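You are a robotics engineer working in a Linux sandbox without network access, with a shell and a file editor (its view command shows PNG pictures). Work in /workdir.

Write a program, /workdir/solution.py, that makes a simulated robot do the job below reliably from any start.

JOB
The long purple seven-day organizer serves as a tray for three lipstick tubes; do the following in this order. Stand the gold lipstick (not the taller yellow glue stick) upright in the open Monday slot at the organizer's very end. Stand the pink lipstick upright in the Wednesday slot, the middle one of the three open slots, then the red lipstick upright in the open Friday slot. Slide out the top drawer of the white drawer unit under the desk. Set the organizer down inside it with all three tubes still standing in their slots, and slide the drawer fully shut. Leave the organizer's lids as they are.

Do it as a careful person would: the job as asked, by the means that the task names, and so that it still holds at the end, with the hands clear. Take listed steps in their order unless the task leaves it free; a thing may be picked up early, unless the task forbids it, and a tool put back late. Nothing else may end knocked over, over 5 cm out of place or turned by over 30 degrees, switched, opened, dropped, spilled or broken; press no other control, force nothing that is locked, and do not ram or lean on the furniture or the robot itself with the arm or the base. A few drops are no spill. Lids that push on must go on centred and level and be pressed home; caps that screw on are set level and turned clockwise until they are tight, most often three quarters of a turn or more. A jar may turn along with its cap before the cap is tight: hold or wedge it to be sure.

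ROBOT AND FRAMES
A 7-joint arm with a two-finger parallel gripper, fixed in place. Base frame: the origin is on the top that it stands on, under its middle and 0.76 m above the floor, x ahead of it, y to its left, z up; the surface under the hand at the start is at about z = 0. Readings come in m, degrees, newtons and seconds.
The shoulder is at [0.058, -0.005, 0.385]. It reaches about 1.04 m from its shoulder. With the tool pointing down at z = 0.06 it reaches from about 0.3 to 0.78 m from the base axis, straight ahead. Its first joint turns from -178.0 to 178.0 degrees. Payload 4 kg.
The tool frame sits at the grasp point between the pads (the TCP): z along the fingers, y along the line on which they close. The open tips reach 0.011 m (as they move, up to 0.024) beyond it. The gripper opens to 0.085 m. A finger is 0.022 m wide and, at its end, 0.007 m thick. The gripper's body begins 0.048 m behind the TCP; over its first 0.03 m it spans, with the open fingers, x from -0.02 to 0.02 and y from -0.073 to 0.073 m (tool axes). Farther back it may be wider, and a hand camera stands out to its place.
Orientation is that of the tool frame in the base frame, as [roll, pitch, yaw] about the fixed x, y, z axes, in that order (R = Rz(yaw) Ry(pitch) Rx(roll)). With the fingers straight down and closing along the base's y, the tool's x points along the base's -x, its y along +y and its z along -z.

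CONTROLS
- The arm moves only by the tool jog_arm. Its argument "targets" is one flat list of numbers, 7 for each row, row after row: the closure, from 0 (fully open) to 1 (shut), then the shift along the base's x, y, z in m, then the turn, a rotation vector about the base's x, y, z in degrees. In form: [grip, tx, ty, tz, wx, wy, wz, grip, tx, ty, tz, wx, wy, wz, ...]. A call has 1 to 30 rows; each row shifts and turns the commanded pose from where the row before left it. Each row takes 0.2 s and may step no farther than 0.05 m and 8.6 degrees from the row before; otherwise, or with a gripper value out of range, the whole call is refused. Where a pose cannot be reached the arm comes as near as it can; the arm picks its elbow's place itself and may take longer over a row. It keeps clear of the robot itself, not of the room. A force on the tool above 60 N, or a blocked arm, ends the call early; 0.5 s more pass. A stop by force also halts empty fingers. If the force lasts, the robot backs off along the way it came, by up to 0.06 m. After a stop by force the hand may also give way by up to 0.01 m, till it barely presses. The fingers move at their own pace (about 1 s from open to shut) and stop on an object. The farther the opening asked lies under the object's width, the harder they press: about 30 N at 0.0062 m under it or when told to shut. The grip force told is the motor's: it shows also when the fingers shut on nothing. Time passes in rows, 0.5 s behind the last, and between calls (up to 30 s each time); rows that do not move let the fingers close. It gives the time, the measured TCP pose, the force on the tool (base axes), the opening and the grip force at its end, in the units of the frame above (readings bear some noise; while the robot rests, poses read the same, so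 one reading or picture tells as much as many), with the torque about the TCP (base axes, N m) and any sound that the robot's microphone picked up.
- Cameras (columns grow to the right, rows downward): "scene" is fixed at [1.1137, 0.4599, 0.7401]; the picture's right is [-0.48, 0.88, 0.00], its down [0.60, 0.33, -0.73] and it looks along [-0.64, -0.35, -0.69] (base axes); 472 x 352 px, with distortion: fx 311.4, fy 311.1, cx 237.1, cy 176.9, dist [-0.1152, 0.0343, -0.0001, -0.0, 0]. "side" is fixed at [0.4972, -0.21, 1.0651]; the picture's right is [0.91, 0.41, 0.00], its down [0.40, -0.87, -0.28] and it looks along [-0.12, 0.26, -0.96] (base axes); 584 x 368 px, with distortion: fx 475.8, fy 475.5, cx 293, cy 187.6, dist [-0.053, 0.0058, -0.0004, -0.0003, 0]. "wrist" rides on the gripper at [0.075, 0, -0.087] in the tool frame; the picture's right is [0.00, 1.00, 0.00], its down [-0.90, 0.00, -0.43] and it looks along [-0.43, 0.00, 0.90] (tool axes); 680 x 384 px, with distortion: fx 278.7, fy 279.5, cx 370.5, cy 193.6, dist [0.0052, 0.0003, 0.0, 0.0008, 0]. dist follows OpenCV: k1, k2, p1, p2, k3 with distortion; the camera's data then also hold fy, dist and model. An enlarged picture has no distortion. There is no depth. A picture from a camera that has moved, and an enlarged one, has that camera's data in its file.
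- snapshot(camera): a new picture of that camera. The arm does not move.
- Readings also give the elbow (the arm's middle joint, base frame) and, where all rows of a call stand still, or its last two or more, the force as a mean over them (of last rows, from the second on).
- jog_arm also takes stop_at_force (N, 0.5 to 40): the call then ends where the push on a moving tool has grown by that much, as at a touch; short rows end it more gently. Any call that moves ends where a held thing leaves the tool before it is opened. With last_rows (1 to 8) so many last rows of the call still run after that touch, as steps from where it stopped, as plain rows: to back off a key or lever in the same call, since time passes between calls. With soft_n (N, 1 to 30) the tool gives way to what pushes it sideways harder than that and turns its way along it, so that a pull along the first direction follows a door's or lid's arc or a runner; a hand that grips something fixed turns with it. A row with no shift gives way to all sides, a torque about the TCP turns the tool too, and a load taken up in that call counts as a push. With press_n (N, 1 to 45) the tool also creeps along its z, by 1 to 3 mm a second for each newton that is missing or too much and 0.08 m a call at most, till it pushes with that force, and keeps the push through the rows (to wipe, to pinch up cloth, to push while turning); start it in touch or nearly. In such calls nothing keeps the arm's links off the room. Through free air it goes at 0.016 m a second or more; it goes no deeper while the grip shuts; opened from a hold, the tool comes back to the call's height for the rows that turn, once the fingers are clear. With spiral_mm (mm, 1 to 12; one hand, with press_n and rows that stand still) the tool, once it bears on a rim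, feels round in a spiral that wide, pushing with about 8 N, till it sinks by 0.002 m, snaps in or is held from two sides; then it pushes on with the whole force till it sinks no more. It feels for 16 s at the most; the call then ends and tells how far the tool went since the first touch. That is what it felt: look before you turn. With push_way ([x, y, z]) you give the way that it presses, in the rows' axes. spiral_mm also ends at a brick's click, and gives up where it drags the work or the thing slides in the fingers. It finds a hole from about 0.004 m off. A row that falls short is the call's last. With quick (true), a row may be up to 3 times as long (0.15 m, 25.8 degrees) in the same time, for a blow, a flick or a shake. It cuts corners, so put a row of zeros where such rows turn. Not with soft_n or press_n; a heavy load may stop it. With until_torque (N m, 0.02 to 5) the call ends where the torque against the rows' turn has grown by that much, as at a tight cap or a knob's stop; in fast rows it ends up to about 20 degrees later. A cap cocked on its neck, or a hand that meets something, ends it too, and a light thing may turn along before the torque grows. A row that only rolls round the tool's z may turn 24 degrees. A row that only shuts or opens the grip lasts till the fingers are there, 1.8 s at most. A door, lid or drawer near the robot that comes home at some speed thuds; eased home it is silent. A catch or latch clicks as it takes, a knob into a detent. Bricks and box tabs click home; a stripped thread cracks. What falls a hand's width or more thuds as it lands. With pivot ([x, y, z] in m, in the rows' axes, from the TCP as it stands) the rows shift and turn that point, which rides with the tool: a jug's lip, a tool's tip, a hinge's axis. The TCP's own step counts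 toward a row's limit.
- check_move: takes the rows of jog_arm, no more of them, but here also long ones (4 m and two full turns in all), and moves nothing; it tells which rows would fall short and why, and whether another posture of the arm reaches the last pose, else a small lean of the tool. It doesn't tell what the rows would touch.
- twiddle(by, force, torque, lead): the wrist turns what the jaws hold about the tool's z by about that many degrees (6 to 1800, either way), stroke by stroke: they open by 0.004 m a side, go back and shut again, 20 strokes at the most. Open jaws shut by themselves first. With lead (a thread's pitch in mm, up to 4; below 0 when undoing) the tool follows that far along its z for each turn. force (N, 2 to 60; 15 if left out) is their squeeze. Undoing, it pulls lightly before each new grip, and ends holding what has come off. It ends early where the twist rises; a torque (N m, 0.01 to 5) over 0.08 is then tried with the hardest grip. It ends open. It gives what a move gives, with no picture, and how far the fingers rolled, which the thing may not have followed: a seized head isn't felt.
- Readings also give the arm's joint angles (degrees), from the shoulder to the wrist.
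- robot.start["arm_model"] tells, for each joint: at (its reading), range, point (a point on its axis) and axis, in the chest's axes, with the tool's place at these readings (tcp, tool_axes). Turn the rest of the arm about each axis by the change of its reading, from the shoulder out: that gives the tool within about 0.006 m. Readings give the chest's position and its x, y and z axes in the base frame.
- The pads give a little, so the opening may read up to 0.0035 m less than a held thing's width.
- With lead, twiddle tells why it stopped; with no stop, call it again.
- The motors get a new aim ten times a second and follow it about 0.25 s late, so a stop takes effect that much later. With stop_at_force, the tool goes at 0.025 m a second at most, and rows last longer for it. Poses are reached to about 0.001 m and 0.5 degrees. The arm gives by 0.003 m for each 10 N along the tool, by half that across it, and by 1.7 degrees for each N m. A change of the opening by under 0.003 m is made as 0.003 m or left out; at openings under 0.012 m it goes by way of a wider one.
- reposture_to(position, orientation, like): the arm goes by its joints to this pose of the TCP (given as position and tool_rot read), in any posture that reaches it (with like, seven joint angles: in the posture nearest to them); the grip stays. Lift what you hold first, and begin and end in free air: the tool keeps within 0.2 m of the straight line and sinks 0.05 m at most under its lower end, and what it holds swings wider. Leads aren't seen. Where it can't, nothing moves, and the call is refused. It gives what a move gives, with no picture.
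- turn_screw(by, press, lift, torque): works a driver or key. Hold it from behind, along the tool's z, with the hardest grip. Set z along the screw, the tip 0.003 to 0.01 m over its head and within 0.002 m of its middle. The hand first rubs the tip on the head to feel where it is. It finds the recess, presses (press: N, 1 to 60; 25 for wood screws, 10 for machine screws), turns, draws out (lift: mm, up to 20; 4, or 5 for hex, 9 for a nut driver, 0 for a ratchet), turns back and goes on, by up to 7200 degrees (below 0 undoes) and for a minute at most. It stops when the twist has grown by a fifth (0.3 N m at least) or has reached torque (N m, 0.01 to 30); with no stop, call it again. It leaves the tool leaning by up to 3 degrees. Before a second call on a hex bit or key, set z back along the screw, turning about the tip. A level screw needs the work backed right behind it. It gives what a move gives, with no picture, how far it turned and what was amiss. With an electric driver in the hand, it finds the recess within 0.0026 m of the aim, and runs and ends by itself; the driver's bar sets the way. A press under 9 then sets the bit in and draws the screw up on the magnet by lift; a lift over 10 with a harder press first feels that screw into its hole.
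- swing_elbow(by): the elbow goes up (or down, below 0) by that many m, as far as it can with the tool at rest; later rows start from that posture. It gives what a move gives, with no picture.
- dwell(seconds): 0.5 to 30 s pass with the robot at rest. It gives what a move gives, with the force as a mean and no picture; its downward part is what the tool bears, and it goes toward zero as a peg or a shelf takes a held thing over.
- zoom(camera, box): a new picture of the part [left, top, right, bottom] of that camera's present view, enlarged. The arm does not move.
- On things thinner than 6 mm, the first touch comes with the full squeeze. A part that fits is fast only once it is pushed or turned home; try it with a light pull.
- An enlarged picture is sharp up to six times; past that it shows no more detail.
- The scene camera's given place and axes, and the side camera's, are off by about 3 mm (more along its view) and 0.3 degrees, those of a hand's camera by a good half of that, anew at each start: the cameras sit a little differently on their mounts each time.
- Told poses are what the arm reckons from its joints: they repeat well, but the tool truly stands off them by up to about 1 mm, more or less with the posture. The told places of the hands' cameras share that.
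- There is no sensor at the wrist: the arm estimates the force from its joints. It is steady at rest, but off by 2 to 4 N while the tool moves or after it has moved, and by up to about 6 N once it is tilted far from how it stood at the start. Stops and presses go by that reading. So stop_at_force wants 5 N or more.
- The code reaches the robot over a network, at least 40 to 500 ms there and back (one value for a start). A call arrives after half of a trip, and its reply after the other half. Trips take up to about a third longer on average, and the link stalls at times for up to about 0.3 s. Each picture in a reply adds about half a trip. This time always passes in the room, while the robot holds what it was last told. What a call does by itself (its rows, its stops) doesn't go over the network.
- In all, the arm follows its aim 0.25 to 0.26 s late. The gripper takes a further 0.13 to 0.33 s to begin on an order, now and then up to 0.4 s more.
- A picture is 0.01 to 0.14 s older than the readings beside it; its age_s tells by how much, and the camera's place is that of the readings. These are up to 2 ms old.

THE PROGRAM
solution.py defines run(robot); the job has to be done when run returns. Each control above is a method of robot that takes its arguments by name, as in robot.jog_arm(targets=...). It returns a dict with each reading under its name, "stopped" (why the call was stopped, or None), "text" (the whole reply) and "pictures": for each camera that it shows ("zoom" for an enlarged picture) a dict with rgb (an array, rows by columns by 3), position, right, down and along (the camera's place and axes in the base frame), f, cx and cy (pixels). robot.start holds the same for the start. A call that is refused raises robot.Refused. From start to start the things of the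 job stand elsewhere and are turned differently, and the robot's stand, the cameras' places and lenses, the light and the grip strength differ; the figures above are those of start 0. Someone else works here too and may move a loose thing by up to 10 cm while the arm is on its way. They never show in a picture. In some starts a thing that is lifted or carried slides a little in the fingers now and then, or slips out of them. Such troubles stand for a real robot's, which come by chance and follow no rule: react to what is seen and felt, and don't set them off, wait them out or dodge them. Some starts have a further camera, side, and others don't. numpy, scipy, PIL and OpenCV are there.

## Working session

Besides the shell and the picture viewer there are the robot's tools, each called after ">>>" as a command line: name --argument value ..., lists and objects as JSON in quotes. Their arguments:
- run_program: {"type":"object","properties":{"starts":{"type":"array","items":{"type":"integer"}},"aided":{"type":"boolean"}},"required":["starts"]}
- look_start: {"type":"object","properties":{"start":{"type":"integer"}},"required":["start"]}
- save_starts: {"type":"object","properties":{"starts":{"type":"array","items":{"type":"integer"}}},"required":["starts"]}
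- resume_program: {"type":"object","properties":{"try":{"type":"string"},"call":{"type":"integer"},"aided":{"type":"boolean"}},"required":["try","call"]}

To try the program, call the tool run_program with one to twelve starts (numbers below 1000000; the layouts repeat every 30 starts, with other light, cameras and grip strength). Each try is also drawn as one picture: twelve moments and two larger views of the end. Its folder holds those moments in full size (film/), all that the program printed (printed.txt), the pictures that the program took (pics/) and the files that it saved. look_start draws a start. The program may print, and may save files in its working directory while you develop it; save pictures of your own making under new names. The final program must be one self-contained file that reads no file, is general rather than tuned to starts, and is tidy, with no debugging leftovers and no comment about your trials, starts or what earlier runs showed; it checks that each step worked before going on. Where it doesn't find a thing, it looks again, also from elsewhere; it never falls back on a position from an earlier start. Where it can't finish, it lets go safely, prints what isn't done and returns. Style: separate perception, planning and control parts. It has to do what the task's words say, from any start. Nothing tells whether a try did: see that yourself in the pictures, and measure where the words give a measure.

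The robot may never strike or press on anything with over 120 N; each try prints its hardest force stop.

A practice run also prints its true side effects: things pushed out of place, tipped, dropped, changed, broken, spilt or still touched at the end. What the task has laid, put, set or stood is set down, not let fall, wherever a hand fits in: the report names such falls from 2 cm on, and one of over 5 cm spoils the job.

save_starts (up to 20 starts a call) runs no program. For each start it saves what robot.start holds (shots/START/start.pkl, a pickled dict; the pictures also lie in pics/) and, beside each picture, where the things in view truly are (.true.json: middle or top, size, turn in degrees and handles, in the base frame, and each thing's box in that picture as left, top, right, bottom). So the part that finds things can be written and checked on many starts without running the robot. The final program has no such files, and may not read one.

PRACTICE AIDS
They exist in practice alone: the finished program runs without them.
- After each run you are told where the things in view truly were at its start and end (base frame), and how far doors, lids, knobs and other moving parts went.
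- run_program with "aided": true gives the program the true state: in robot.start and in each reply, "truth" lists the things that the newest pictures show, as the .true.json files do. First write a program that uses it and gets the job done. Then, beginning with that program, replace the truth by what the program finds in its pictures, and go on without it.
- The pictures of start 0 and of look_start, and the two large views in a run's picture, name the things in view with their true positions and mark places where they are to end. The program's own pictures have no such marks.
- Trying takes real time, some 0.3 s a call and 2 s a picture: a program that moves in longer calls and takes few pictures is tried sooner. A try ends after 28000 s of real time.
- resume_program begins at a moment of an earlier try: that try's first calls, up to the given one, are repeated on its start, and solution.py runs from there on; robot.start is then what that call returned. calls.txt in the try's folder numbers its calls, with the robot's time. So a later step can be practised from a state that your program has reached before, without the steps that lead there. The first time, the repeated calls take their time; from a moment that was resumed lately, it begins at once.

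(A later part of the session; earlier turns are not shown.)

>>> run_program --starts '[0,4,5,7,3,10]' --aided true

```text
start 0: the program ran to its end; ended at 203 s after 134 calls; force stops 0; side effects: none; picture: runs/019_start0/film.png
truly, at the start (base frame, m): lipstick middle [0.39, -0.05, 0.033], turned 0.0 degrees; pill organizer Monday cell top [0.525, 0.034, 0.004], turned 24.0 degrees; lipstick middle [0.55, -0.06, 0.033], turned 0.0 degrees; pill organizer Wednesday cell top [0.582, 0.059, 0.004], turned 24.0 degrees; lipstick middle [0.37, 0.04, 0.033], turned 0.0 degrees; pill organizer Friday cell top [0.638, 0.085, 0.004], turned 24.0 degrees; desk top drawer middle [0.665, -0.13, -0.171], slid to 0.0 (shut 0.0, open 0.447); pill organizer middle [0.61, 0.072, 0.01], turned 24.0 degrees; lipstick cap middle [0.37, 0.04, 0.052], turned 0.0 degrees; pill organizer monday lid middle [0.511, 0.065, 0.039], turned to 125.0 degrees (shut 0.0, open 125.0); pill organizer wednesday lid middle [0.568, 0.09, 0.039], turned to 125.0 degrees (shut 0.0, open 125.0); lipstick cap middle [0.39, -0.05, 0.052], turned 0.0 degrees; pill organizer tuesday lid middle [0.555, 0.044, 0.022], turned to -0.0 degrees (shut 0.0, open 125.0); lipstick cap middle [0.55, -0.06, 0.052], turned 0.0 degrees; pill organizer friday lid middle [0.624, 0.116, 0.039], turned to 125.0 degrees (shut 0.0, open 125.0); pill organizer thursday lid middle [0.611, 0.069, 0.022], turned to -0.0 degrees (shut 0.0, open 125.0)
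truly, at the end (base frame, m): lipstick middle [0.526, 0.034, 0.037], turned 114.0 degrees; pill organizer Monday cell top [0.525, 0.034, 0.004], turned 24.0 degrees; lipstick middle [0.55, -0.06, 0.033], turned 0.0 degrees; pill organizer Wednesday cell top [0.582, 0.059, 0.004], turned 24.0 degrees; lipstick middle [0.37, 0.04, 0.033], turned 0.0 degrees; pill organizer Friday cell top [0.638, 0.085, 0.004], turned 24.0 degrees; desk top drawer middle [0.665, -0.13, -0.171], slid to 0.0 (shut 0.0, open 0.447); pill organizer middle [0.61, 0.072, 0.01], turned 24.0 degrees; pill organizer friday lid middle [0.624, 0.116, 0.039], turned to 125.0 degrees (shut 0.0, open 125.0); pill organizer wednesday lid middle [0.568, 0.09, 0.039], turned to 125.0 degrees (shut 0.0, open 125.0); pill organizer thursday lid middle [0.611, 0.069, 0.022], turned to -0.0 degrees (shut 0.0, open 125.0); lipstick cap middle [0.526, 0.034, 0.056], turned 114.0 degrees; pill organizer saturday lid middle [0.668, 0.095, 0.022], turned to -0.0 degrees (shut 0.0, open 125.0); pill organizer tuesday lid middle [0.555, 0.044, 0.022], turned to -0.0 degrees (shut 0.0, open 125.0); pill organizer monday lid middle [0.511, 0.065, 0.039], turned to 125.0 degrees (shut 0.0, open 125.0); pill organizer sunday lid middle [0.696, 0.107, 0.022], turned to -0.0 degrees (shut 0.0, open 125.0)
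truly, parts that move: desk top drawer slides from 0 (shut) to 447 (open) mm: 0 at the start, 0 to 0 on the way, 0 at the end; pill organizer monday lid turns from 0 (shut) to 125 (open) degrees: 125 at the start, 125 to 125 on the way, 125 at the end; pill organizer wednesday lid turns from 0 (shut) to 125 (open) degrees: 125 at the start, 125 to 125 on the way, 125 at the end; pill organizer tuesday lid turns from 0 (shut) to 125 (open) degrees: -0 at the start, -0 to -0 on the way, -0 at the end; pill organizer friday lid turns from 0 (shut) to 125 (open) degrees: 125 at the start, 125 to 125 on the way, 125 at the end; pill organizer thursday lid turns from 0 (shut) to 125 (open) degrees: -0 at the start, -0 to -0 on the way, -0 at the end; pill organizer saturday lid turns from 0 (shut) to 125 (open) degrees: -0 at the start, -0 to -0 on the way, -0 at the end; seal embosser lever turns from 0 (shut) to 7 (open) degrees: -0 at the start, -0 to -0 on the way, -0 at the end
FAULT (('take_tube', 'gold', 3), 'drop', 0, 30, -0.015)
Trouble: the fingers have lost what they held
FAULT (('>take_tube', 'pink', 1), 'stop')
STOPPED

start 4: the program ran to its end; ended at 166 s after 104 calls; force stops 0; side effects: none; picture: runs/019_start4/film.png
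truly, at the start (base frame, m): lipstick middle [0.44, -0.05, 0.033], turned 0.0 degrees; pill organizer Monday cell top [0.707, 0.097, 0.004], turned -153.0 degrees; lipstick middle [0.6, -0.06, 0.033], turned 0.0 degrees; pill organizer Wednesday cell top [0.652, 0.069, 0.004], turned -153.0 degrees; lipstick middle [0.42, 0.04, 0.033], turned 0.0 degrees; pill organizer Friday cell top [0.596, 0.041, 0.004], turned -153.0 degrees; desk top drawer middle [0.715, -0.13, -0.171], slid to 0.0 (shut 0.0, open 0.447); pill organizer middle [0.624, 0.055, 0.01], turned -153.0 degrees; badge press lever middle [0.38, -0.207, 0.117], turned to -0.0 degrees (shut 0.0, open 21.0); seal embosser lever middle [0.53, -0.168, 0.046], turned to -0.0 degrees (shut 0.0, open 7.0); lipstick cap middle [0.6, -0.06, 0.052], turned 0.0 degrees; lipstick cap middle [0.44, -0.05, 0.052], turned 0.0 degrees; seal embosser middle [0.53, -0.19, 0.02], turned 180.0 degrees; pill organizer friday lid middle [0.612, 0.011, 0.039], turned to 125.0 degrees (shut 0.0, open 125.0); lipstick cap middle [0.42, 0.04, 0.052], turned 0.0 degrees; pill organizer sunday lid middle [0.54, 0.015, 0.022], turned to -0.0 degrees (shut 0.0, open 125.0)
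truly, at the end (base frame, m): lipstick middle [0.708, 0.096, 0.037], turned -105.0 degrees; pill organizer Monday cell top [0.707, 0.097, 0.004], turned -153.0 degrees; lipstick middle [0.65, 0.064, 0.037], turned 0.0 degrees; pill organizer Wednesday cell top [0.652, 0.069, 0.004], turned -153.0 degrees; lipstick middle [0.42, 0.04, 0.033], turned 0.0 degrees; pill organizer Friday cell top [0.596, 0.041, 0.004], turned -153.0 degrees; desk top drawer middle [0.715, -0.13, -0.171], slid to 0.0 (shut 0.0, open 0.447); pill organizer middle [0.624, 0.055, 0.01], turned -153.0 degrees; lipstick cap middle [0.65, 0.064, 0.056], turned 0.0 degrees; pill organizer friday lid middle [0.612, 0.011, 0.039], turned to 125.0 degrees (shut 0.0, open 125.0); pill organizer wednesday lid middle [0.667, 0.039, 0.039], turned to 125.0 degrees (shut 0.0, open 125.0); pill organizer thursday lid middle [0.623, 0.058, 0.022], turned to -0.0 degrees (shut 0.0, open 125.0); lipstick cap middle [0.708, 0.096, 0.056], turned -105.0 degrees; pill organizer saturday lid middle [0.567, 0.029, 0.022], turned to -0.0 degrees (shut 0.0, open 125.0); pill organizer tuesday lid middle [0.678, 0.086, 0.022], turned to -0.0 degrees (shut 0.0, open 125.0); pill organizer monday lid middle [0.722, 0.067, 0.039], turned to 125.0 degrees (shut 0.0, open 125.0)
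truly, parts that move: desk top drawer slides from 0 (shut) to 447 (open) mm: 0 at the start, 0 to 0 on the way, 0 at the end; badge press lever turns from 0 (shut) to 21 (open) degrees: -0 at the start, -0 to -0 on the way, -0 at the end; seal embosser lever turns from 0 (shut) to 7 (open) degrees: -0 at the start, -0 to -0 on the way, -0 at the end; pill organizer friday lid turns from 0 (shut) to 125 (open) degrees: 125 at the start, 125 to 125 on the way, 125 at the end; pill organizer sunday lid turns from 0 (shut) to 125 (open) degrees: -0 at the start, -0 to -0 on the way, -0 at the end; pill organizer saturday lid turns from 0 (shut) to 125 (open) degrees: -0 at the start, -0 to -0 on the way, -0 at the end; pill organizer thursday lid turns from 0 (shut) to 125 (open) degrees: -0 at the start, -0 to -0 on the way, -0 at the end; pill organizer wednesday lid turns from 0 (shut) to 125 (open) degrees: 125 at the start, 125 to 125 on the way, 125 at the end
FAULT (('take_tube', 'gold', 3), 'regrip', 0.04, 0.015)
FAULT (('hover_over_slot', 'pink', 1), 'drop', 180, 12)
Trouble: the fingers have lost what they held
FAULT (('>take_tube', 'red', 1), 'stop')
STOPPED

start 5: the program ran to its end; ended at 156 s after 85 calls; force stops 0; side effects: none; picture: runs/019_start5/film.png
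truly, at the start (base frame, m): lipstick middle [0.49, -0.05, 0.033], turned 0.0 degrees; pill organizer Monday cell top [0.522, 0.064, 0.004], turned -5.0 degrees; lipstick middle [0.65, -0.06, 0.033], turned 0.0 degrees; pill organizer Wednesday cell top [0.584, 0.058, 0.004], turned -5.0 degrees; lipstick middle [0.47, 0.04, 0.033], turned 0.0 degrees; pill organizer Friday cell top [0.646, 0.052, 0.004], turned -5.0 degrees; desk top drawer middle [0.765, -0.13, -0.171], slid to 0.0 (shut 0.0, open 0.447); pill organizer middle [0.615, 0.055, 0.01], turned -5.0 degrees; pill organizer monday lid middle [0.526, 0.098, 0.039], turned to 125.0 degrees (shut 0.0, open 125.0); pill organizer wednesday lid middle [0.587, 0.092, 0.039], turned to 125.0 degrees (shut 0.0, open 125.0); lipstick cap middle [0.47, 0.04, 0.052], turned 0.0 degrees; pill organizer friday lid middle [0.649, 0.086, 0.039], turned to 125.0 degrees (shut 0.0, open 125.0); pill organizer tuesday lid middle [0.553, 0.058, 0.022], turned to -0.0 degrees (shut 0.0, open 125.0); pill organizer thursday lid middle [0.615, 0.052, 0.022], turned to -0.0 degrees (shut 0.0, open 125.0); pill organizer saturday lid middle [0.676, 0.046, 0.022], turned to -0.0 degrees (shut 0.0, open 125.0); lipstick cap middle [0.49, -0.05, 0.052], turned 0.0 degrees
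truly, at the end (base frame, m): lipstick middle [0.523, 0.065, 0.037], turned 89.0 degrees; pill organizer Monday cell top [0.522, 0.064, 0.004], turned -5.0 degrees; lipstick middle [0.65, -0.06, 0.033], turned 0.0 degrees; pill organizer Wednesday cell top [0.584, 0.058, 0.004], turned -5.0 degrees; lipstick middle [0.47, 0.04, 0.033], turned 0.0 degrees; pill organizer Friday cell top [0.646, 0.052, 0.004], turned -5.0 degrees; desk top drawer middle [0.765, -0.13, -0.171], slid to 0.0 (shut 0.0, open 0.447); pill organizer middle [0.615, 0.055, 0.01], turned -5.0 degrees; pill organizer wednesday lid middle [0.587, 0.092, 0.039], turned to 125.0 degrees (shut 0.0, open 125.0); pill organizer friday lid middle [0.649, 0.086, 0.039], turned to 125.0 degrees (shut 0.0, open 125.0); pill organizer thursday lid middle [0.615, 0.052, 0.022], turned to -0.0 degrees (shut 0.0, open 125.0); lipstick cap middle [0.523, 0.065, 0.056], turned 89.0 degrees; pill organizer tuesday lid middle [0.553, 0.058, 0.022], turned to -0.0 degrees (shut 0.0, open 125.0); pill organizer saturday lid middle [0.676, 0.046, 0.022], turned to -0.0 degrees (shut 0.0, open 125.0); lipstick cap middle [0.65, -0.06, 0.052], turned 0.0 degrees; pill organizer monday lid middle [0.526, 0.098, 0.039], turned to 125.0 degrees (shut 0.0, open 125.0)
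truly, parts that move: desk top drawer slides from 0 (shut) to 447 (open) mm: 0 at the start, 0 to 0 on the way, 0 at the end; pill organizer monday lid turns from 0 (shut) to 125 (open) degrees: 125 at the start, 125 to 125 on the way, 125 at the end; pill organizer wednesday lid turns from 0 (shut) to 125 (open) degrees: 125 at the start, 125 to 125 on the way, 125 at the end; pill organizer friday lid turns from 0 (shut) to 125 (open) degrees: 125 at the start, 125 to 125 on the way, 125 at the end; pill organizer tuesday lid turns from 0 (shut) to 125 (open) degrees: -0 at the start, -0 to -0 on the way, -0 at the end; pill organizer thursday lid turns from 0 (shut) to 125 (open) degrees: -0 at the start, -0 to -0 on the way, -0 at the end; pill organizer saturday lid turns from 0 (shut) to 125 (open) degrees: -0 at the start, -0 to -0 on the way, -0 at the end; badge press lever turns from 0 (shut) to 21 (open) degrees: -0 at the start, -0 to -0 on the way, -0 at the end
FAULT (('take_tube', 'gold', 3), 'drop', 90, 30, -0.015)
Trouble: the fingers have lost what they held
FAULT (('>take_tube', 'pink', 1), 'stop')
STOPPED

start 7: the program ran to its end; ended at 84 s after 53 calls; force stops 0; side effects: none; picture: runs/019_start7/film.png
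truly, at the start (base frame, m): lipstick middle [0.44, -0.05, 0.033], turned 0.0 degrees; pill organizer Monday cell top [0.528, 0.06, 0.004], turned -16.0 degrees; lipstick middle [0.6, -0.06, 0.033], turned 0.0 degrees; pill organizer Wednesday cell top [0.587, 0.043, 0.004], turned -16.0 degrees; lipstick middle [0.42, 0.04, 0.033], turned 0.0 degrees; pill organizer Friday cell top [0.647, 0.025, 0.004], turned -16.0 degrees; desk top drawer middle [0.715, -0.13, -0.171], slid to 0.0 (shut 0.0, open 0.447); pill organizer middle [0.617, 0.034, 0.01], turned -16.0 degrees; badge press lever middle [0.38, -0.207, 0.117], turned to -0.0 degrees (shut 0.0, open 21.0); seal embosser lever middle [0.53, -0.168, 0.046], turned to -0.0 degrees (shut 0.0, open 7.0); badge press middle [0.38, -0.25, 0.07], turned 180.0 degrees; seal embosser middle [0.53, -0.19, 0.02], turned 180.0 degrees; heat press start button middle [0.575, -0.338, 0.017], slid to -0.0 (shut 0.0, open 0.002); lipstick cap middle [0.44, -0.05, 0.052], turned 0.0 degrees; lipstick cap middle [0.6, -0.06, 0.052], turned 0.0 degrees; silver ring middle [0.42, -0.365, 0.004], turned -180.0 degrees
truly, at the end (base frame, m): lipstick middle [0.529, 0.06, 0.037], turned 75.0 degrees; pill organizer Monday cell top [0.528, 0.06, 0.004], turned -16.0 degrees; lipstick middle [0.6, -0.06, 0.033], turned 0.0 degrees; pill organizer Wednesday cell top [0.587, 0.043, 0.004], turned -16.0 degrees; lipstick middle [0.42, 0.04, 0.033], turned 0.0 degrees; pill organizer Friday cell top [0.647, 0.025, 0.004], turned -16.0 degrees; desk top drawer middle [0.715, -0.13, -0.171], slid to 0.0 (shut 0.0, open 0.447); pill organizer middle [0.617, 0.034, 0.01], turned -16.0 degrees; pill organizer friday lid middle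 [0.656, 0.058, 0.039], turned to 125.0 degrees (shut 0.0, open 125.0); pill organizer wednesday lid middle [0.597, 0.075, 0.039], turned to 125.0 degrees (shut 0.0, open 125.0); pill organizer thursday lid middle [0.616, 0.031, 0.022], turned to -0.0 degrees (shut 0.0, open 125.0); lipstick cap middle [0.6, -0.06, 0.052], turned 0.0 degrees; lipstick cap middle [0.529, 0.06, 0.056], turned 75.0 degrees; pill organizer saturday lid middle [0.676, 0.014, 0.022], turned to -0.0 degrees (shut 0.0, open 125.0); pill organizer tuesday lid middle [0.557, 0.048, 0.022], turned to -0.0 degrees (shut 0.0, open 125.0); pill organizer monday lid middle [0.537, 0.092, 0.039], turned to 125.0 degrees (shut 0.0, open 125.0)
truly, parts that move: desk top drawer slides from 0 (shut) to 447 (open) mm: 0 at the start, 0 to 0 on the way, 0 at the end; badge press lever turns from 0 (shut) to 21 (open) degrees: -0 at the start, -0 to -0 on the way, -0 at the end; seal embosser lever turns from 0 (shut) to 7 (open) degrees: -0 at the start, -0 to -0 on the way, -0 at the end; heat press start button slides from 0 (shut) to 2 (open) mm: -0 at the start, -0 to -0 on the way, -0 at the end; jewelry cleaner lid turns from 0 (shut) to 105 (open) degrees: -0 at the start, -0 to -0 on the way, -0 at the end; pill organizer monday lid turns from 0 (shut) to 125 (open) degrees: 125 at the start, 125 to 125 on the way, 125 at the end; pill organizer wednesday lid turns from 0 (shut) to 125 (open) degrees: 125 at the start, 125 to 125 on the way, 125 at the end; pill organizer tuesday lid turns from 0 (shut) to 125 (open) degrees: -0 at the start, -0 to -0 on the way, -0 at the end
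FAULT (('travel<hover_over_slot', 'gold', 2), 'drop')
FAULT (('>take_tube', 'pink', 1), 'stop')
STOPPED

start 3: the program ran to its end; ended at 532 s after 322 calls; force stops 0; side effects: pill organizer was let fall 3 cm into its place; picture: runs/019_start3/film.png
truly, at the start (base frame, m): lipstick middle [0.39, -0.05, 0.033], turned 0.0 degrees; pill organizer Monday cell top [0.486, 0.08, 0.004], turned -22.0 degrees; lipstick middle [0.55, -0.06, 0.033], turned 0.0 degrees; pill organizer Wednesday cell top [0.543, 0.057, 0.004], turned -22.0 degrees; lipstick middle [0.37, 0.04, 0.033], turned 0.0 degrees; pill organizer Friday cell top [0.601, 0.033, 0.004], turned -22.0 degrees; desk top drawer middle [0.665, -0.13, -0.171], slid to 0.0 (shut 0.0, open 0.447); pill organizer middle [0.572, 0.045, 0.01], turned -22.0 degrees; seal embosser lever middle [0.48, -0.168, 0.046], turned to -0.0 degrees (shut 0.0, open 7.0); lipstick cap middle [0.55, -0.06, 0.052], turned 0.0 degrees; badge press lever middle [0.33, -0.207, 0.117], turned to -0.0 degrees (shut 0.0, open 21.0); seal embosser middle [0.48, -0.19, 0.02], turned 180.0 degrees; lipstick cap middle [0.39, -0.05, 0.052], turned 0.0 degrees; blank coaster middle [0.62, -0.14, 0.003], turned 0.0 degrees; heat press start button middle [0.525, -0.338, 0.017], slid to -0.0 (shut 0.0, open 0.002); badge press middle [0.33, -0.25, 0.07], turned 180.0 degrees
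truly, at the end (base frame, m): lipstick middle [0.475, -0.037, -0.169], turned -62.0 degrees; desk top drawer middle [0.665, -0.13, -0.171], slid to -0.0 (shut 0.0, open 0.447); pill organizer middle [0.566, -0.034, -0.196], turned -1.0 degrees; pill organizer wednesday lid middle [0.535, 0.001, -0.167], turned to 124.5 degrees (shut 0.0, open 125.0); pill organizer monday lid middle [0.473, 0.002, -0.167], turned to 125.0 degrees (shut 0.0, open 125.0); pill organizer friday lid middle [0.597, 0.0, -0.167], turned to 124.5 degrees (shut 0.0, open 125.0); lipstick cap middle [0.537, -0.038, -0.151], turned 86.0 degrees; lipstick cap middle [0.475, -0.037, -0.151], turned -62.0 degrees; lipstick cap middle [0.597, -0.035, -0.151], turned 83.0 degrees; eraser middle [0.77, 0.01, 0.006], turned -150.0 degrees; crumpled paper middle [0.819, 0.076, 0.023], turned 40.0 degrees; pill organizer tuesday lid middle [0.504, -0.036, -0.184], turned to -0.0 degrees (shut 0.0, open 125.0); pill organizer thursday lid middle [0.566, -0.037, -0.184], turned to -0.0 degrees (shut 0.0, open 125.0); pill organizer saturday lid middle [0.628, -0.038, -0.184], turned to -0.0 degrees (shut 0.0, open 125.0); pill organizer sunday lid middle [0.659, -0.038, -0.184], turned to -0.0 degrees (shut 0.0, open 125.0); blank coaster middle [0.62, -0.14, 0.003], turned 0.0 degrees
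truly, parts that move: desk top drawer slides from 0 (shut) to 447 (open) mm: 0 at the start, 0 to 301 on the way, -0 at the end; seal embosser lever turns from 0 (shut) to 7 (open) degrees: -0 at the start, -0 to -0 on the way, -0 at the end; badge press lever turns from 0 (shut) to 21 (open) degrees: -0 at the start, -0 to -0 on the way, -0 at the end; heat press start button slides from 0 (shut) to 2 (open) mm: -0 at the start, -0 to -0 on the way, -0 at the end; pill organizer monday lid turns from 0 (shut) to 125 (open) degrees: 125 at the start, 125 to 125 on the way, 125 at the end; pill organizer wednesday lid turns from 0 (shut) to 125 (open) degrees: 125 at the start, 124.3 to 125 on the way, 124.5 at the end; pill organizer tuesday lid turns from 0 (shut) to 125 (open) degrees: -0 at the start, -0 to -0 on the way, -0 at the end; pill organizer friday lid turns from 0 (shut) to 125 (open) degrees: 125 at the start, 124.4 to 125 on the way, 124.5 at the end
FAULT (('take_tray', 'tray', 3), 'drop')
Trouble: the fingers have lost what they held
FAULT (('>touch_down', 'tray', 1), 'drop')
Trouble: the fingers have lost what they held
The job is done.

start 10: the program ran to its end; ended at 479 s after 279 calls; force stops 0; side effects: none; picture: runs/019_start10/film.png
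truly, at the start (base frame, m): lipstick middle [0.39, -0.05, 0.033], turned 0.0 degrees; pill organizer Monday cell top [0.71, 0.099, 0.004], turned -168.0 degrees; lipstick middle [0.55, -0.06, 0.033], turned 0.0 degrees; pill organizer Wednesday cell top [0.649, 0.086, 0.004], turned -168.0 degrees; lipstick middle [0.37, 0.04, 0.033], turned 0.0 degrees; pill organizer Friday cell top [0.589, 0.074, 0.004], turned -168.0 degrees; desk top drawer middle [0.665, -0.13, -0.171], slid to 0.0 (shut 0.0, open 0.447); pill organizer middle [0.619, 0.08, 0.01], turned -168.0 degrees; lipstick cap middle [0.55, -0.06, 0.052], turned 0.0 degrees; seal embosser lever middle [0.48, -0.168, 0.046], turned to -0.0 degrees (shut 0.0, open 7.0); lipstick cap middle [0.39, -0.05, 0.052], turned 0.0 degrees; pill organizer friday lid middle [0.596, 0.04, 0.039], turned to 125.0 degrees (shut 0.0, open 125.0); blank coaster middle [0.62, -0.14, 0.003], turned 0.0 degrees; badge press lever middle [0.33, -0.207, 0.117], turned to -0.0 degrees (shut 0.0, open 21.0); pill organizer sunday lid middle [0.527, 0.064, 0.022], turned to -0.0 degrees (shut 0.0, open 125.0); seal embosser middle [0.48, -0.19, 0.02], turned 180.0 degrees
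truly, at the end (base frame, m): desk top drawer middle [0.665, -0.13, -0.171], slid to 0.0 (shut 0.0, open 0.447); pill organizer middle [0.566, -0.032, -0.196], turned 179.0 degrees; lipstick cap middle [0.535, -0.032, -0.151], turned -88.0 degrees; lipstick cap middle [0.596, -0.032, -0.151], turned -88.0 degrees; eraser middle [0.77, 0.01, 0.006], turned -150.0 degrees; pill organizer saturday lid middle [0.504, -0.028, -0.184], turned to -0.0 degrees (shut 0.0, open 125.0); crumpled paper middle [0.819, 0.076, 0.023], turned 40.0 degrees; pill organizer thursday lid middle [0.566, -0.029, -0.184], turned to -0.0 degrees (shut 0.0, open 125.0); pill organizer sunday lid middle [0.473, -0.028, -0.184], turned to -0.0 degrees (shut 0.0, open 125.0); lipstick cap middle [0.66, -0.036, -0.151], turned -117.0 degrees; pill organizer tuesday lid middle [0.628, -0.029, -0.184], turned to -0.0 degrees (shut 0.0, open 125.0); pill organizer friday lid middle [0.534, -0.065, -0.167], turned to 125.0 degrees (shut 0.0, open 125.0); pill organizer wednesday lid middle [0.596, -0.066, -0.167], turned to 125.0 degrees (shut 0.0, open 125.0); pill organizer monday lid middle [0.658, -0.067, -0.167], turned to 125.0 degrees (shut 0.0, open 125.0); blank coaster middle [0.62, -0.14, 0.003], turned 0.0 degrees; seal embosser lever middle [0.48, -0.168, 0.046], turned to -0.0 degrees (shut 0.0, open 7.0)
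truly, parts that move: desk top drawer slides from 0 (shut) to 447 (open) mm: 0 at the start, 0 to 299.2 on the way, 0 at the end; seal embosser lever turns from 0 (shut) to 7 (open) degrees: -0 at the start, -0 to -0 on the way, -0 at the end; pill organizer friday lid turns from 0 (shut) to 125 (open) degrees: 125 at the start, 125 to 125 on the way, 125 at the end; badge press lever turns from 0 (shut) to 21 (open) degrees: -0 at the start, -0 to -0 on the way, -0 at the end; pill organizer sunday lid turns from 0 (shut) to 125 (open) degrees: -0 at the start, -0 to -0 on the way, -0 at the end; pill organizer wednesday lid turns from 0 (shut) to 125 (open) degrees: 125 at the start, 125 to 125 on the way, 125 at the end; pill organizer saturday lid turns from 0 (shut) to 125 (open) degrees: -0 at the start, -0 to -0 on the way, -0 at the end; pill organizer thursday lid turns from 0 (shut) to 125 (open) degrees: -0 at the start, -0 to -0 on the way, -0 at the end
FAULT (('take_tube', 'red', 3), 'drop', 60, 30, -0.015)
Trouble: the fingers have lost what they held
FAULT (('take_tray', 'tray', 3), 'regrip', 0.03, 0.009)
Trouble: the organizer has slid in the fingers
The job is done.
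```

```bash
cd /workdir && ls && ls runs | tail -30 && cat build.sh && wc -l parts/*.py
```

```text
__pycache__
build.sh
dev
mont.py
old
parts
pics
runs
shots
solution.py
start0
tab.py
010_start8
011_start1
012_start1
012_start21
012_start3
012_start6
013_start1
014_start1
015_start1
016_start21
016_start31
016_start38
016_start45
017_start32
017_start34
017_start47
017_start50
017_start52
017_start53
018_start0
018_start1
018_start2
018_start4
018_start9
019_start0
019_start10
019_start3
019_start4
019_start5
019_start7
#!/bin/bash
# build.sh [dev main]  -> solution.py
cd /workdir
python3 - "$@" <<'P'
import sys,glob
files=sorted(glob.glob('parts/*.py'))+sys.argv[1:]
open('solution.py','w').write('\n\n\n'.join(open(f).read().strip('\n') for f in files)+'\n')
P
python3 -m py_compile solution.py && wc -l solution.py
   10 parts/00_head.py
   32 parts/05_const.py
  106 parts/10_geometry.py
   76 parts/15_shapes.py
   78 parts/20_camera.py
  110 parts/25_fit.py
  339 parts/30_find.py
  123 parts/40_world.py
  206 parts/45_plan.py
  135 parts/70_arm.py
  459 parts/80_job.py
 1674 total
```

```bash
cd /workdir && cat parts/00_head.py parts/05_const.py parts/10_geometry.py parts/15_shapes.py parts/20_camera.py
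```

```text
"""Stand three lipsticks in a pill organizer and put the organizer away in the top drawer."""

import itertools

import cv2
import numpy as np
from scipy import ndimage
from scipy.optimize import least_squares
from scipy.spatial import cKDTree
from scipy.spatial.transform import Rotation
# ------------------------------------------------------------------ the robot and the things (metres, degrees)

MAX_OPENING, FINGER_WIDTH = 0.085, 0.022
CAMERA_PLACE = np.array([0.075, 0.0, -0.087])
SHOULDER_OUT, SHOULDER_Z, WRIST_TO_TCP = 0.058, 0.385, 0.31
WRIST_NEAREST, WRIST_FARTHEST = 0.26, 0.725
FLOOR_Z = -0.76

TUBE_LENGTH, TUBE_RADIUS = 0.075, 0.0108
FOOT_LENGTH, FOOT_RADIUS = 0.029, 0.0103

# Organizer frame: origin under its middle, x from Monday to Sunday, y toward the hinges.
TRAY_HALF_LENGTH, TRAY_HALF_WIDTH, TRAY_HEIGHT = 0.108, 0.02, 0.02
PITCH, SLOT_FLOOR = 0.031, 0.004
HINGE_Z, LID_LENGTH, LID_WIDTH, LID_OPEN = 0.021, 0.046, 0.0293, 125.0
SLOTS = {"gold": -3, "pink": -1, "red": 1}
THURSDAY = 0

# Handle frame: origin in the middle of the bar, x along it, y the way the drawer slides out.
HANDLE_SPAN, HANDLE_RADIUS, HANDLE_STANDOFF, HANDLE_BEND = 0.12, 0.005, 0.034, 0.011
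FRONT_THICKNESS, RIM_Z, DRAWER_FLOOR_Z, DRAWER_HALF_WIDTH = 0.0255, 0.074, -0.068, 0.235

# Soft bands of log(red / green) and log(blue / green): zero, full, full, zero.
COLOURS = {
    "purple": ((0.22, 0.32, 0.75, 0.9), (0.12, 0.28, 1.0, 1.2)),
    "pink": ((0.18, 0.26, 0.56, 0.68), (-0.27, -0.15, 0.18, 0.3)),
    "red": ((0.5, 0.68, 9.0, 10.0), (-0.62, -0.46, 0.35, 0.5)),
    "gold": ((0.0, 0.08, 0.48, 0.58), (-1.25, -1.05, -0.64, -0.48)),
    "brass": ((0.05, 0.12, 0.55, 0.7), (-2.5, -2.0, -0.58, -0.38)),
    "wood": ((0.05, 0.1, 0.4, 0.48), (-0.62, -0.52, -0.22, -0.14)),
    "white": ((-0.12, -0.06, 0.15, 0.21), (-0.32, -0.24, 0.08, 0.15)),
}
# ------------------------------------------------------------------ geometry

UP = np.array([0.0, 0.0, 1.0])


def unit(v):
    v = np.asarray(v, float)
    return v / np.linalg.norm(v)


def heading(angle):
    """Level unit vector at `angle` (degrees) from the base's x."""
    a = np.radians(angle)
    return np.array([np.cos(a), np.sin(a), 0.0])


def bearing(v):
    return float(np.degrees(np.arctan2(v[1], v[0])))


def wrap(angle):
    return (angle + 180.0) % 360.0 - 180.0


def turn(axis, degrees):
    return Rotation.from_rotvec(unit(axis) * np.radians(degrees)).as_matrix()


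def turn_onto(a, b):
    """The smallest turn that takes the direction a to b."""
    return Rotation.align_vectors([b], [a])[0].as_matrix()


def rotvec(matrix):
    return Rotation.from_matrix(matrix).as_rotvec()


def angle_between(a, b):
    return float(np.degrees(np.arccos(np.clip(unit(a) @ unit(b), -1.0, 1.0))))


def axes_along(z):
    """Right-handed axes with the given z and a level y."""
    z = unit(z)
    y = unit(np.cross(UP, z)) if abs(z[2]) < 0.99999 else np.array([0.0, 1.0, 0.0])
    return np.column_stack([np.cross(y, z), y, z])


def tool_axes(yaw, lean=0.0):
    """Fingers down with the camera toward `yaw`; `lean` swings the tips toward the camera's side."""
    x = heading(yaw)
    axes = np.column_stack([x, np.cross(-UP, x), -UP])
    return turn(axes[:, 1], lean) @ axes


class Pose:
    """A rigid placement: position p and axes R (as columns)."""

    def __init__(self, p, R=None):
        self.p = np.array(p, float)
        self.R = np.eye(3) if R is None else np.array(R, float)

    def __matmul__(self, other):
        return Pose(self.apply(other.p), self.R @ other.R)

    def apply(self, points):
        return np.asarray(points, float) @ self.R.T + self.p

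    def local(self, points):
        return (np.asarray(points, float) - self.p) @ self.R

    def inverse(self):
        return Pose(-self.p @ self.R, self.R.T)

    def shifted(self, shift):
        return Pose(self.p + shift, self.R)

    def nudged(self, change):
        """Shifted and turned in its own axes by (x, y, z, and a rotation vector in degrees)."""
        return self @ Pose(change[:3], Rotation.from_rotvec(np.radians(change[3:])).as_matrix())

    def toward(self, other, share):
        step = Rotation.from_rotvec(share * rotvec(other.R @ self.R.T)).as_matrix()
        return Pose(self.p + share * (other.p - self.p), step @ self.R)

    def gap(self, other):
        """Distance (m) and angle (degrees) to another pose."""
        return (float(np.linalg.norm(other.p - self.p)),
                float(np.degrees(np.linalg.norm(rotvec(other.R @ self.R.T)))))

    @property
    def yaw(self):
        return bearing(self.R[:, 0])

    @property
    def roll(self):
        """For a tool pose: the yaw as the arm's last joint feels it."""
        return wrap(self.yaw - bearing(self.p))

    @property
    def tilt(self):
        return angle_between(self.R[:, 2], UP)


def level_pose(x, y, z, yaw):
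    return Pose([x, y, z], turn(UP, yaw))
# ------------------------------------------------------------------ shapes, as lists of convex pieces

def box(xs, ys, zs):
    return np.array(list(itertools.product(xs, ys, zs)), float)


def rod(start, end, radius, sides=24, bevel=0.001):
    axes = axes_along(np.subtract(end, start))
    angles = np.linspace(0, 2 * np.pi, sides, endpoint=False)
    ring = np.outer(np.cos(angles), axes[:, 0]) + np.outer(np.sin(angles), axes[:, 1])
    inset = bevel * axes[:, 2]
    return np.vstack([(radius - bevel) * ring + start, radius * ring + start + inset,
                      (radius - bevel) * ring + end, radius * ring + end - inset])


def placed(shape, pose):
    return [pose.apply(piece) for piece in shape]


def dotted(corners, spacing=0.005):
    """Points that fill a box."""
    edges = corners[[4, 2, 1]] - corners[0]
    return corners[0] + box(*(np.linspace(0, 1, int(np.linalg.norm(edge) / spacing) + 2) for edge in edges)) @ edges


def lid_piece(day, angle):
    """The lid of a day (-3 is Monday), swung open by `angle`."""
    hinge = Pose([day * PITCH, TRAY_HALF_WIDTH, HINGE_Z], turn([-1, 0, 0], angle))
    return hinge.apply(box((-LID_WIDTH / 2, LID_WIDTH / 2), (-LID_LENGTH, 0), (-0.0008, 0.0018)))


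def handle_shape():
    bend = [(HANDLE_SPAN / 2 - HANDLE_BEND * (1 - np.sin(a)), -HANDLE_BEND * (1 - np.cos(a)), 0)
            for a in np.linspace(0, np.pi / 2, 3)]
    right = np.array(bend + [(HANDLE_SPAN / 2, -HANDLE_STANDOFF, 0)])
    spine = np.vstack([right[::-1] * [-1, 1, 1], right])
    return [rod(a, b, HANDLE_RADIUS, 12, 0.0) for a, b in zip(spine, spine[1:])]


def tip_reach(opening):
    """How far the finger tips stand beyond the TCP."""
    return np.sqrt(0.057 ** 2 - (opening / 2 - 0.005) ** 2) - 0.032


def finger_boxes(opening):
    """Both fingers with their linkage, as (x, y, z) ranges in the tool frame."""
    half, tip = opening / 2, tip_reach(opening)
    right = [((-0.011, 0.011), (half, half + 0.008), (tip - 0.018, tip)),
             ((-0.011, 0.011), (half, half + 0.014), (tip - 0.036, tip - 0.018)),
             ((-0.014, 0.014), (half, half + 0.026), (tip - 0.046, tip - 0.036)),
             ((-0.02, 0.02), (min(half, 0.02), half + 0.034), (-0.05, tip - 0.046)),
             ((-0.02, 0.02), (0.012, max(half + 0.034, 0.06)), (-0.078, -0.048))]
    return right + [(x, (-y[1], -y[0]), z) for x, y, z in right]


HAND_BOXES = [((-0.02, 0.02), (-0.04, 0.04), (-0.078, -0.062)),
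              ((-0.038, 0.038), (-0.062, 0.062), (-0.1, -0.078)),
              ((-0.046, 0.046), (-0.046, 0.046), (-0.35, -0.1)),
              ((0.0, 0.097), (-0.018, 0.018), (-0.12, -0.074)),
              ((0.0, 0.085), (-0.048, 0.048), (-0.2, -0.135))]
TUBE = [rod((0, 0, 0), (0, 0, FOOT_LENGTH), FOOT_RADIUS),
        rod((0, 0, FOOT_LENGTH), (0, 0, TUBE_LENGTH), TUBE_RADIUS)]
TRAY_BODY = box((-TRAY_HALF_LENGTH, TRAY_HALF_LENGTH), (-TRAY_HALF_WIDTH, TRAY_HALF_WIDTH), (0, TRAY_HEIGHT))
TRAY = [TRAY_BODY] + [lid_piece(day, LID_OPEN * (day in SLOTS.values())) for day in range(-3, 4)]
HANDLE = handle_shape()
TUBE_POINTS = np.vstack([rod((0, 0, z), (0, 0, z + 0.005), TUBE_RADIUS, 12, 0.0)[::2] for z in np.linspace(0, 0.07, 8)])
TRAY_POINTS = np.vstack([dotted(piece) for piece in TRAY])


def slot_floor(tray, day):
    return tray.apply([day * PITCH, 0, SLOT_FLOOR])


def foot_in_slot(tray, colour, tube):
    offset = tray.local(tube.p) - [SLOTS[colour] * PITCH, 0, SLOT_FLOOR]
    return bool(np.all(np.abs(offset) < [0.007, 0.011, 0.009]))
# ------------------------------------------------------------------ perception: pictures

class View:
    """One picture with its camera's place and lens; `hand` is the tool's pose and opening."""

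    def __init__(self, picture, hand=None):
        self.rgb = np.asarray(picture["rgb"], np.float32)
        self.height, self.width = self.rgb.shape[:2]
        axes = np.column_stack([picture["right"], picture["down"], picture["along"]])
        self.pose = Pose(picture["position"], Rotation.from_matrix(axes).as_matrix())
        self.focal = np.array([picture["f"], picture.get("fy", picture["f"])], float)
        self.centre = np.array([picture["cx"], picture["cy"]], float) - 0.5
        self.dist = np.array(picture.get("dist", np.zeros(5)), float)
        self.maps = {}
        self.fingers = np.zeros((self.height, self.width), bool)
        if hand:
            self.fingers = self.silhouette([hand[0].apply(box(*ranges)) for ranges in finger_boxes(hand[1])])

    def _distort(self, xy):
        k1, k2, p1, p2, k3 = self.dist
        x, y = xy[..., 0], xy[..., 1]
        r2 = np.minimum(x * x + y * y, 2.5)
        gain = 1 + r2 * (k1 + r2 * (k2 + r2 * k3))
        return np.stack([x * gain + 2 * p1 * x * y + p2 * (r2 + 2 * x * x),
                         y * gain + 2 * p2 * x * y + p1 * (r2 + 2 * y * y)], -1)

    def project(self, points):
        """Pixels (column, row) of points in the base frame; those behind the camera land far outside."""
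        local = self.pose.local(points)
        xy = np.clip(local[..., :2] / np.maximum(local[..., 2:], 0.002), -12, 12)
        return self._distort(xy) * self.focal + self.centre

    def rays(self, pixels):
        seen = (np.asarray(pixels, float) - self.centre) / self.focal
        xy = seen.copy()
        for _ in range(8):
            xy += seen - self._distort(xy)
        return np.concatenate([xy, np.ones_like(xy[..., :1])], -1) @ self.pose.R.T

    def on_level(self, pixels, z):
        """Where the pixels' rays meet the level z."""
        rays = self.rays(pixels)
        return self.pose.p + rays * (z - self.pose.p[2]) / np.minimum(rays[..., 2:], -1e-3)

    def pixel_size(self, point):
        return max(self.pose.local(point)[2], 0.01) / self.focal[0]

    def rgb_at(self, pixels):
        return np.stack([sample(self.rgb[..., channel], pixels) for channel in range(3)], -1)

    def colour(self, name):
        """How well each pixel matches a named colour, from 0 to 1."""
        if name not in self.maps:
            logs = np.log(cv2.GaussianBlur(self.rgb, (0, 0), 0.7) + 8)
            bands = [np.interp(logs[..., channel] - logs[..., 1], band, (0, 1, 1, 0))
                     for channel, band in zip((0, 2), COLOURS[name])]
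            self.maps[name] = (bands[0] * bands[1]).astype(np.float32)
        return self.maps[name]

    def silhouette(self, pieces, margin=0):
        mask = np.zeros((self.height, self.width), np.uint8)
        for piece in pieces:
            hull = cv2.convexHull(self.project(piece).astype(np.float32))
            cv2.fillConvexPoly(mask, np.round(hull * 8).astype(np.int32), 1, shift=3)
        return grown(mask, margin)


def grown(mask, pixels):
    """A mask widened, or narrowed for a negative count, by so many pixels."""
    size = 2 * abs(int(round(pixels))) + 1
    change = cv2.dilate if pixels > 0 else cv2.erode
    return change(mask.astype(np.uint8), cv2.getStructuringElement(cv2.MORPH_ELLIPSE, (size, size))) > 0


def sample(image, pixels, outside=0.0):
    """Values of a per-pixel map at fractional pixels."""
    return ndimage.map_coordinates(image.astype(np.float32, copy=False), [pixels[..., 1], pixels[..., 0]],
                                   order=1, cval=outside)
```

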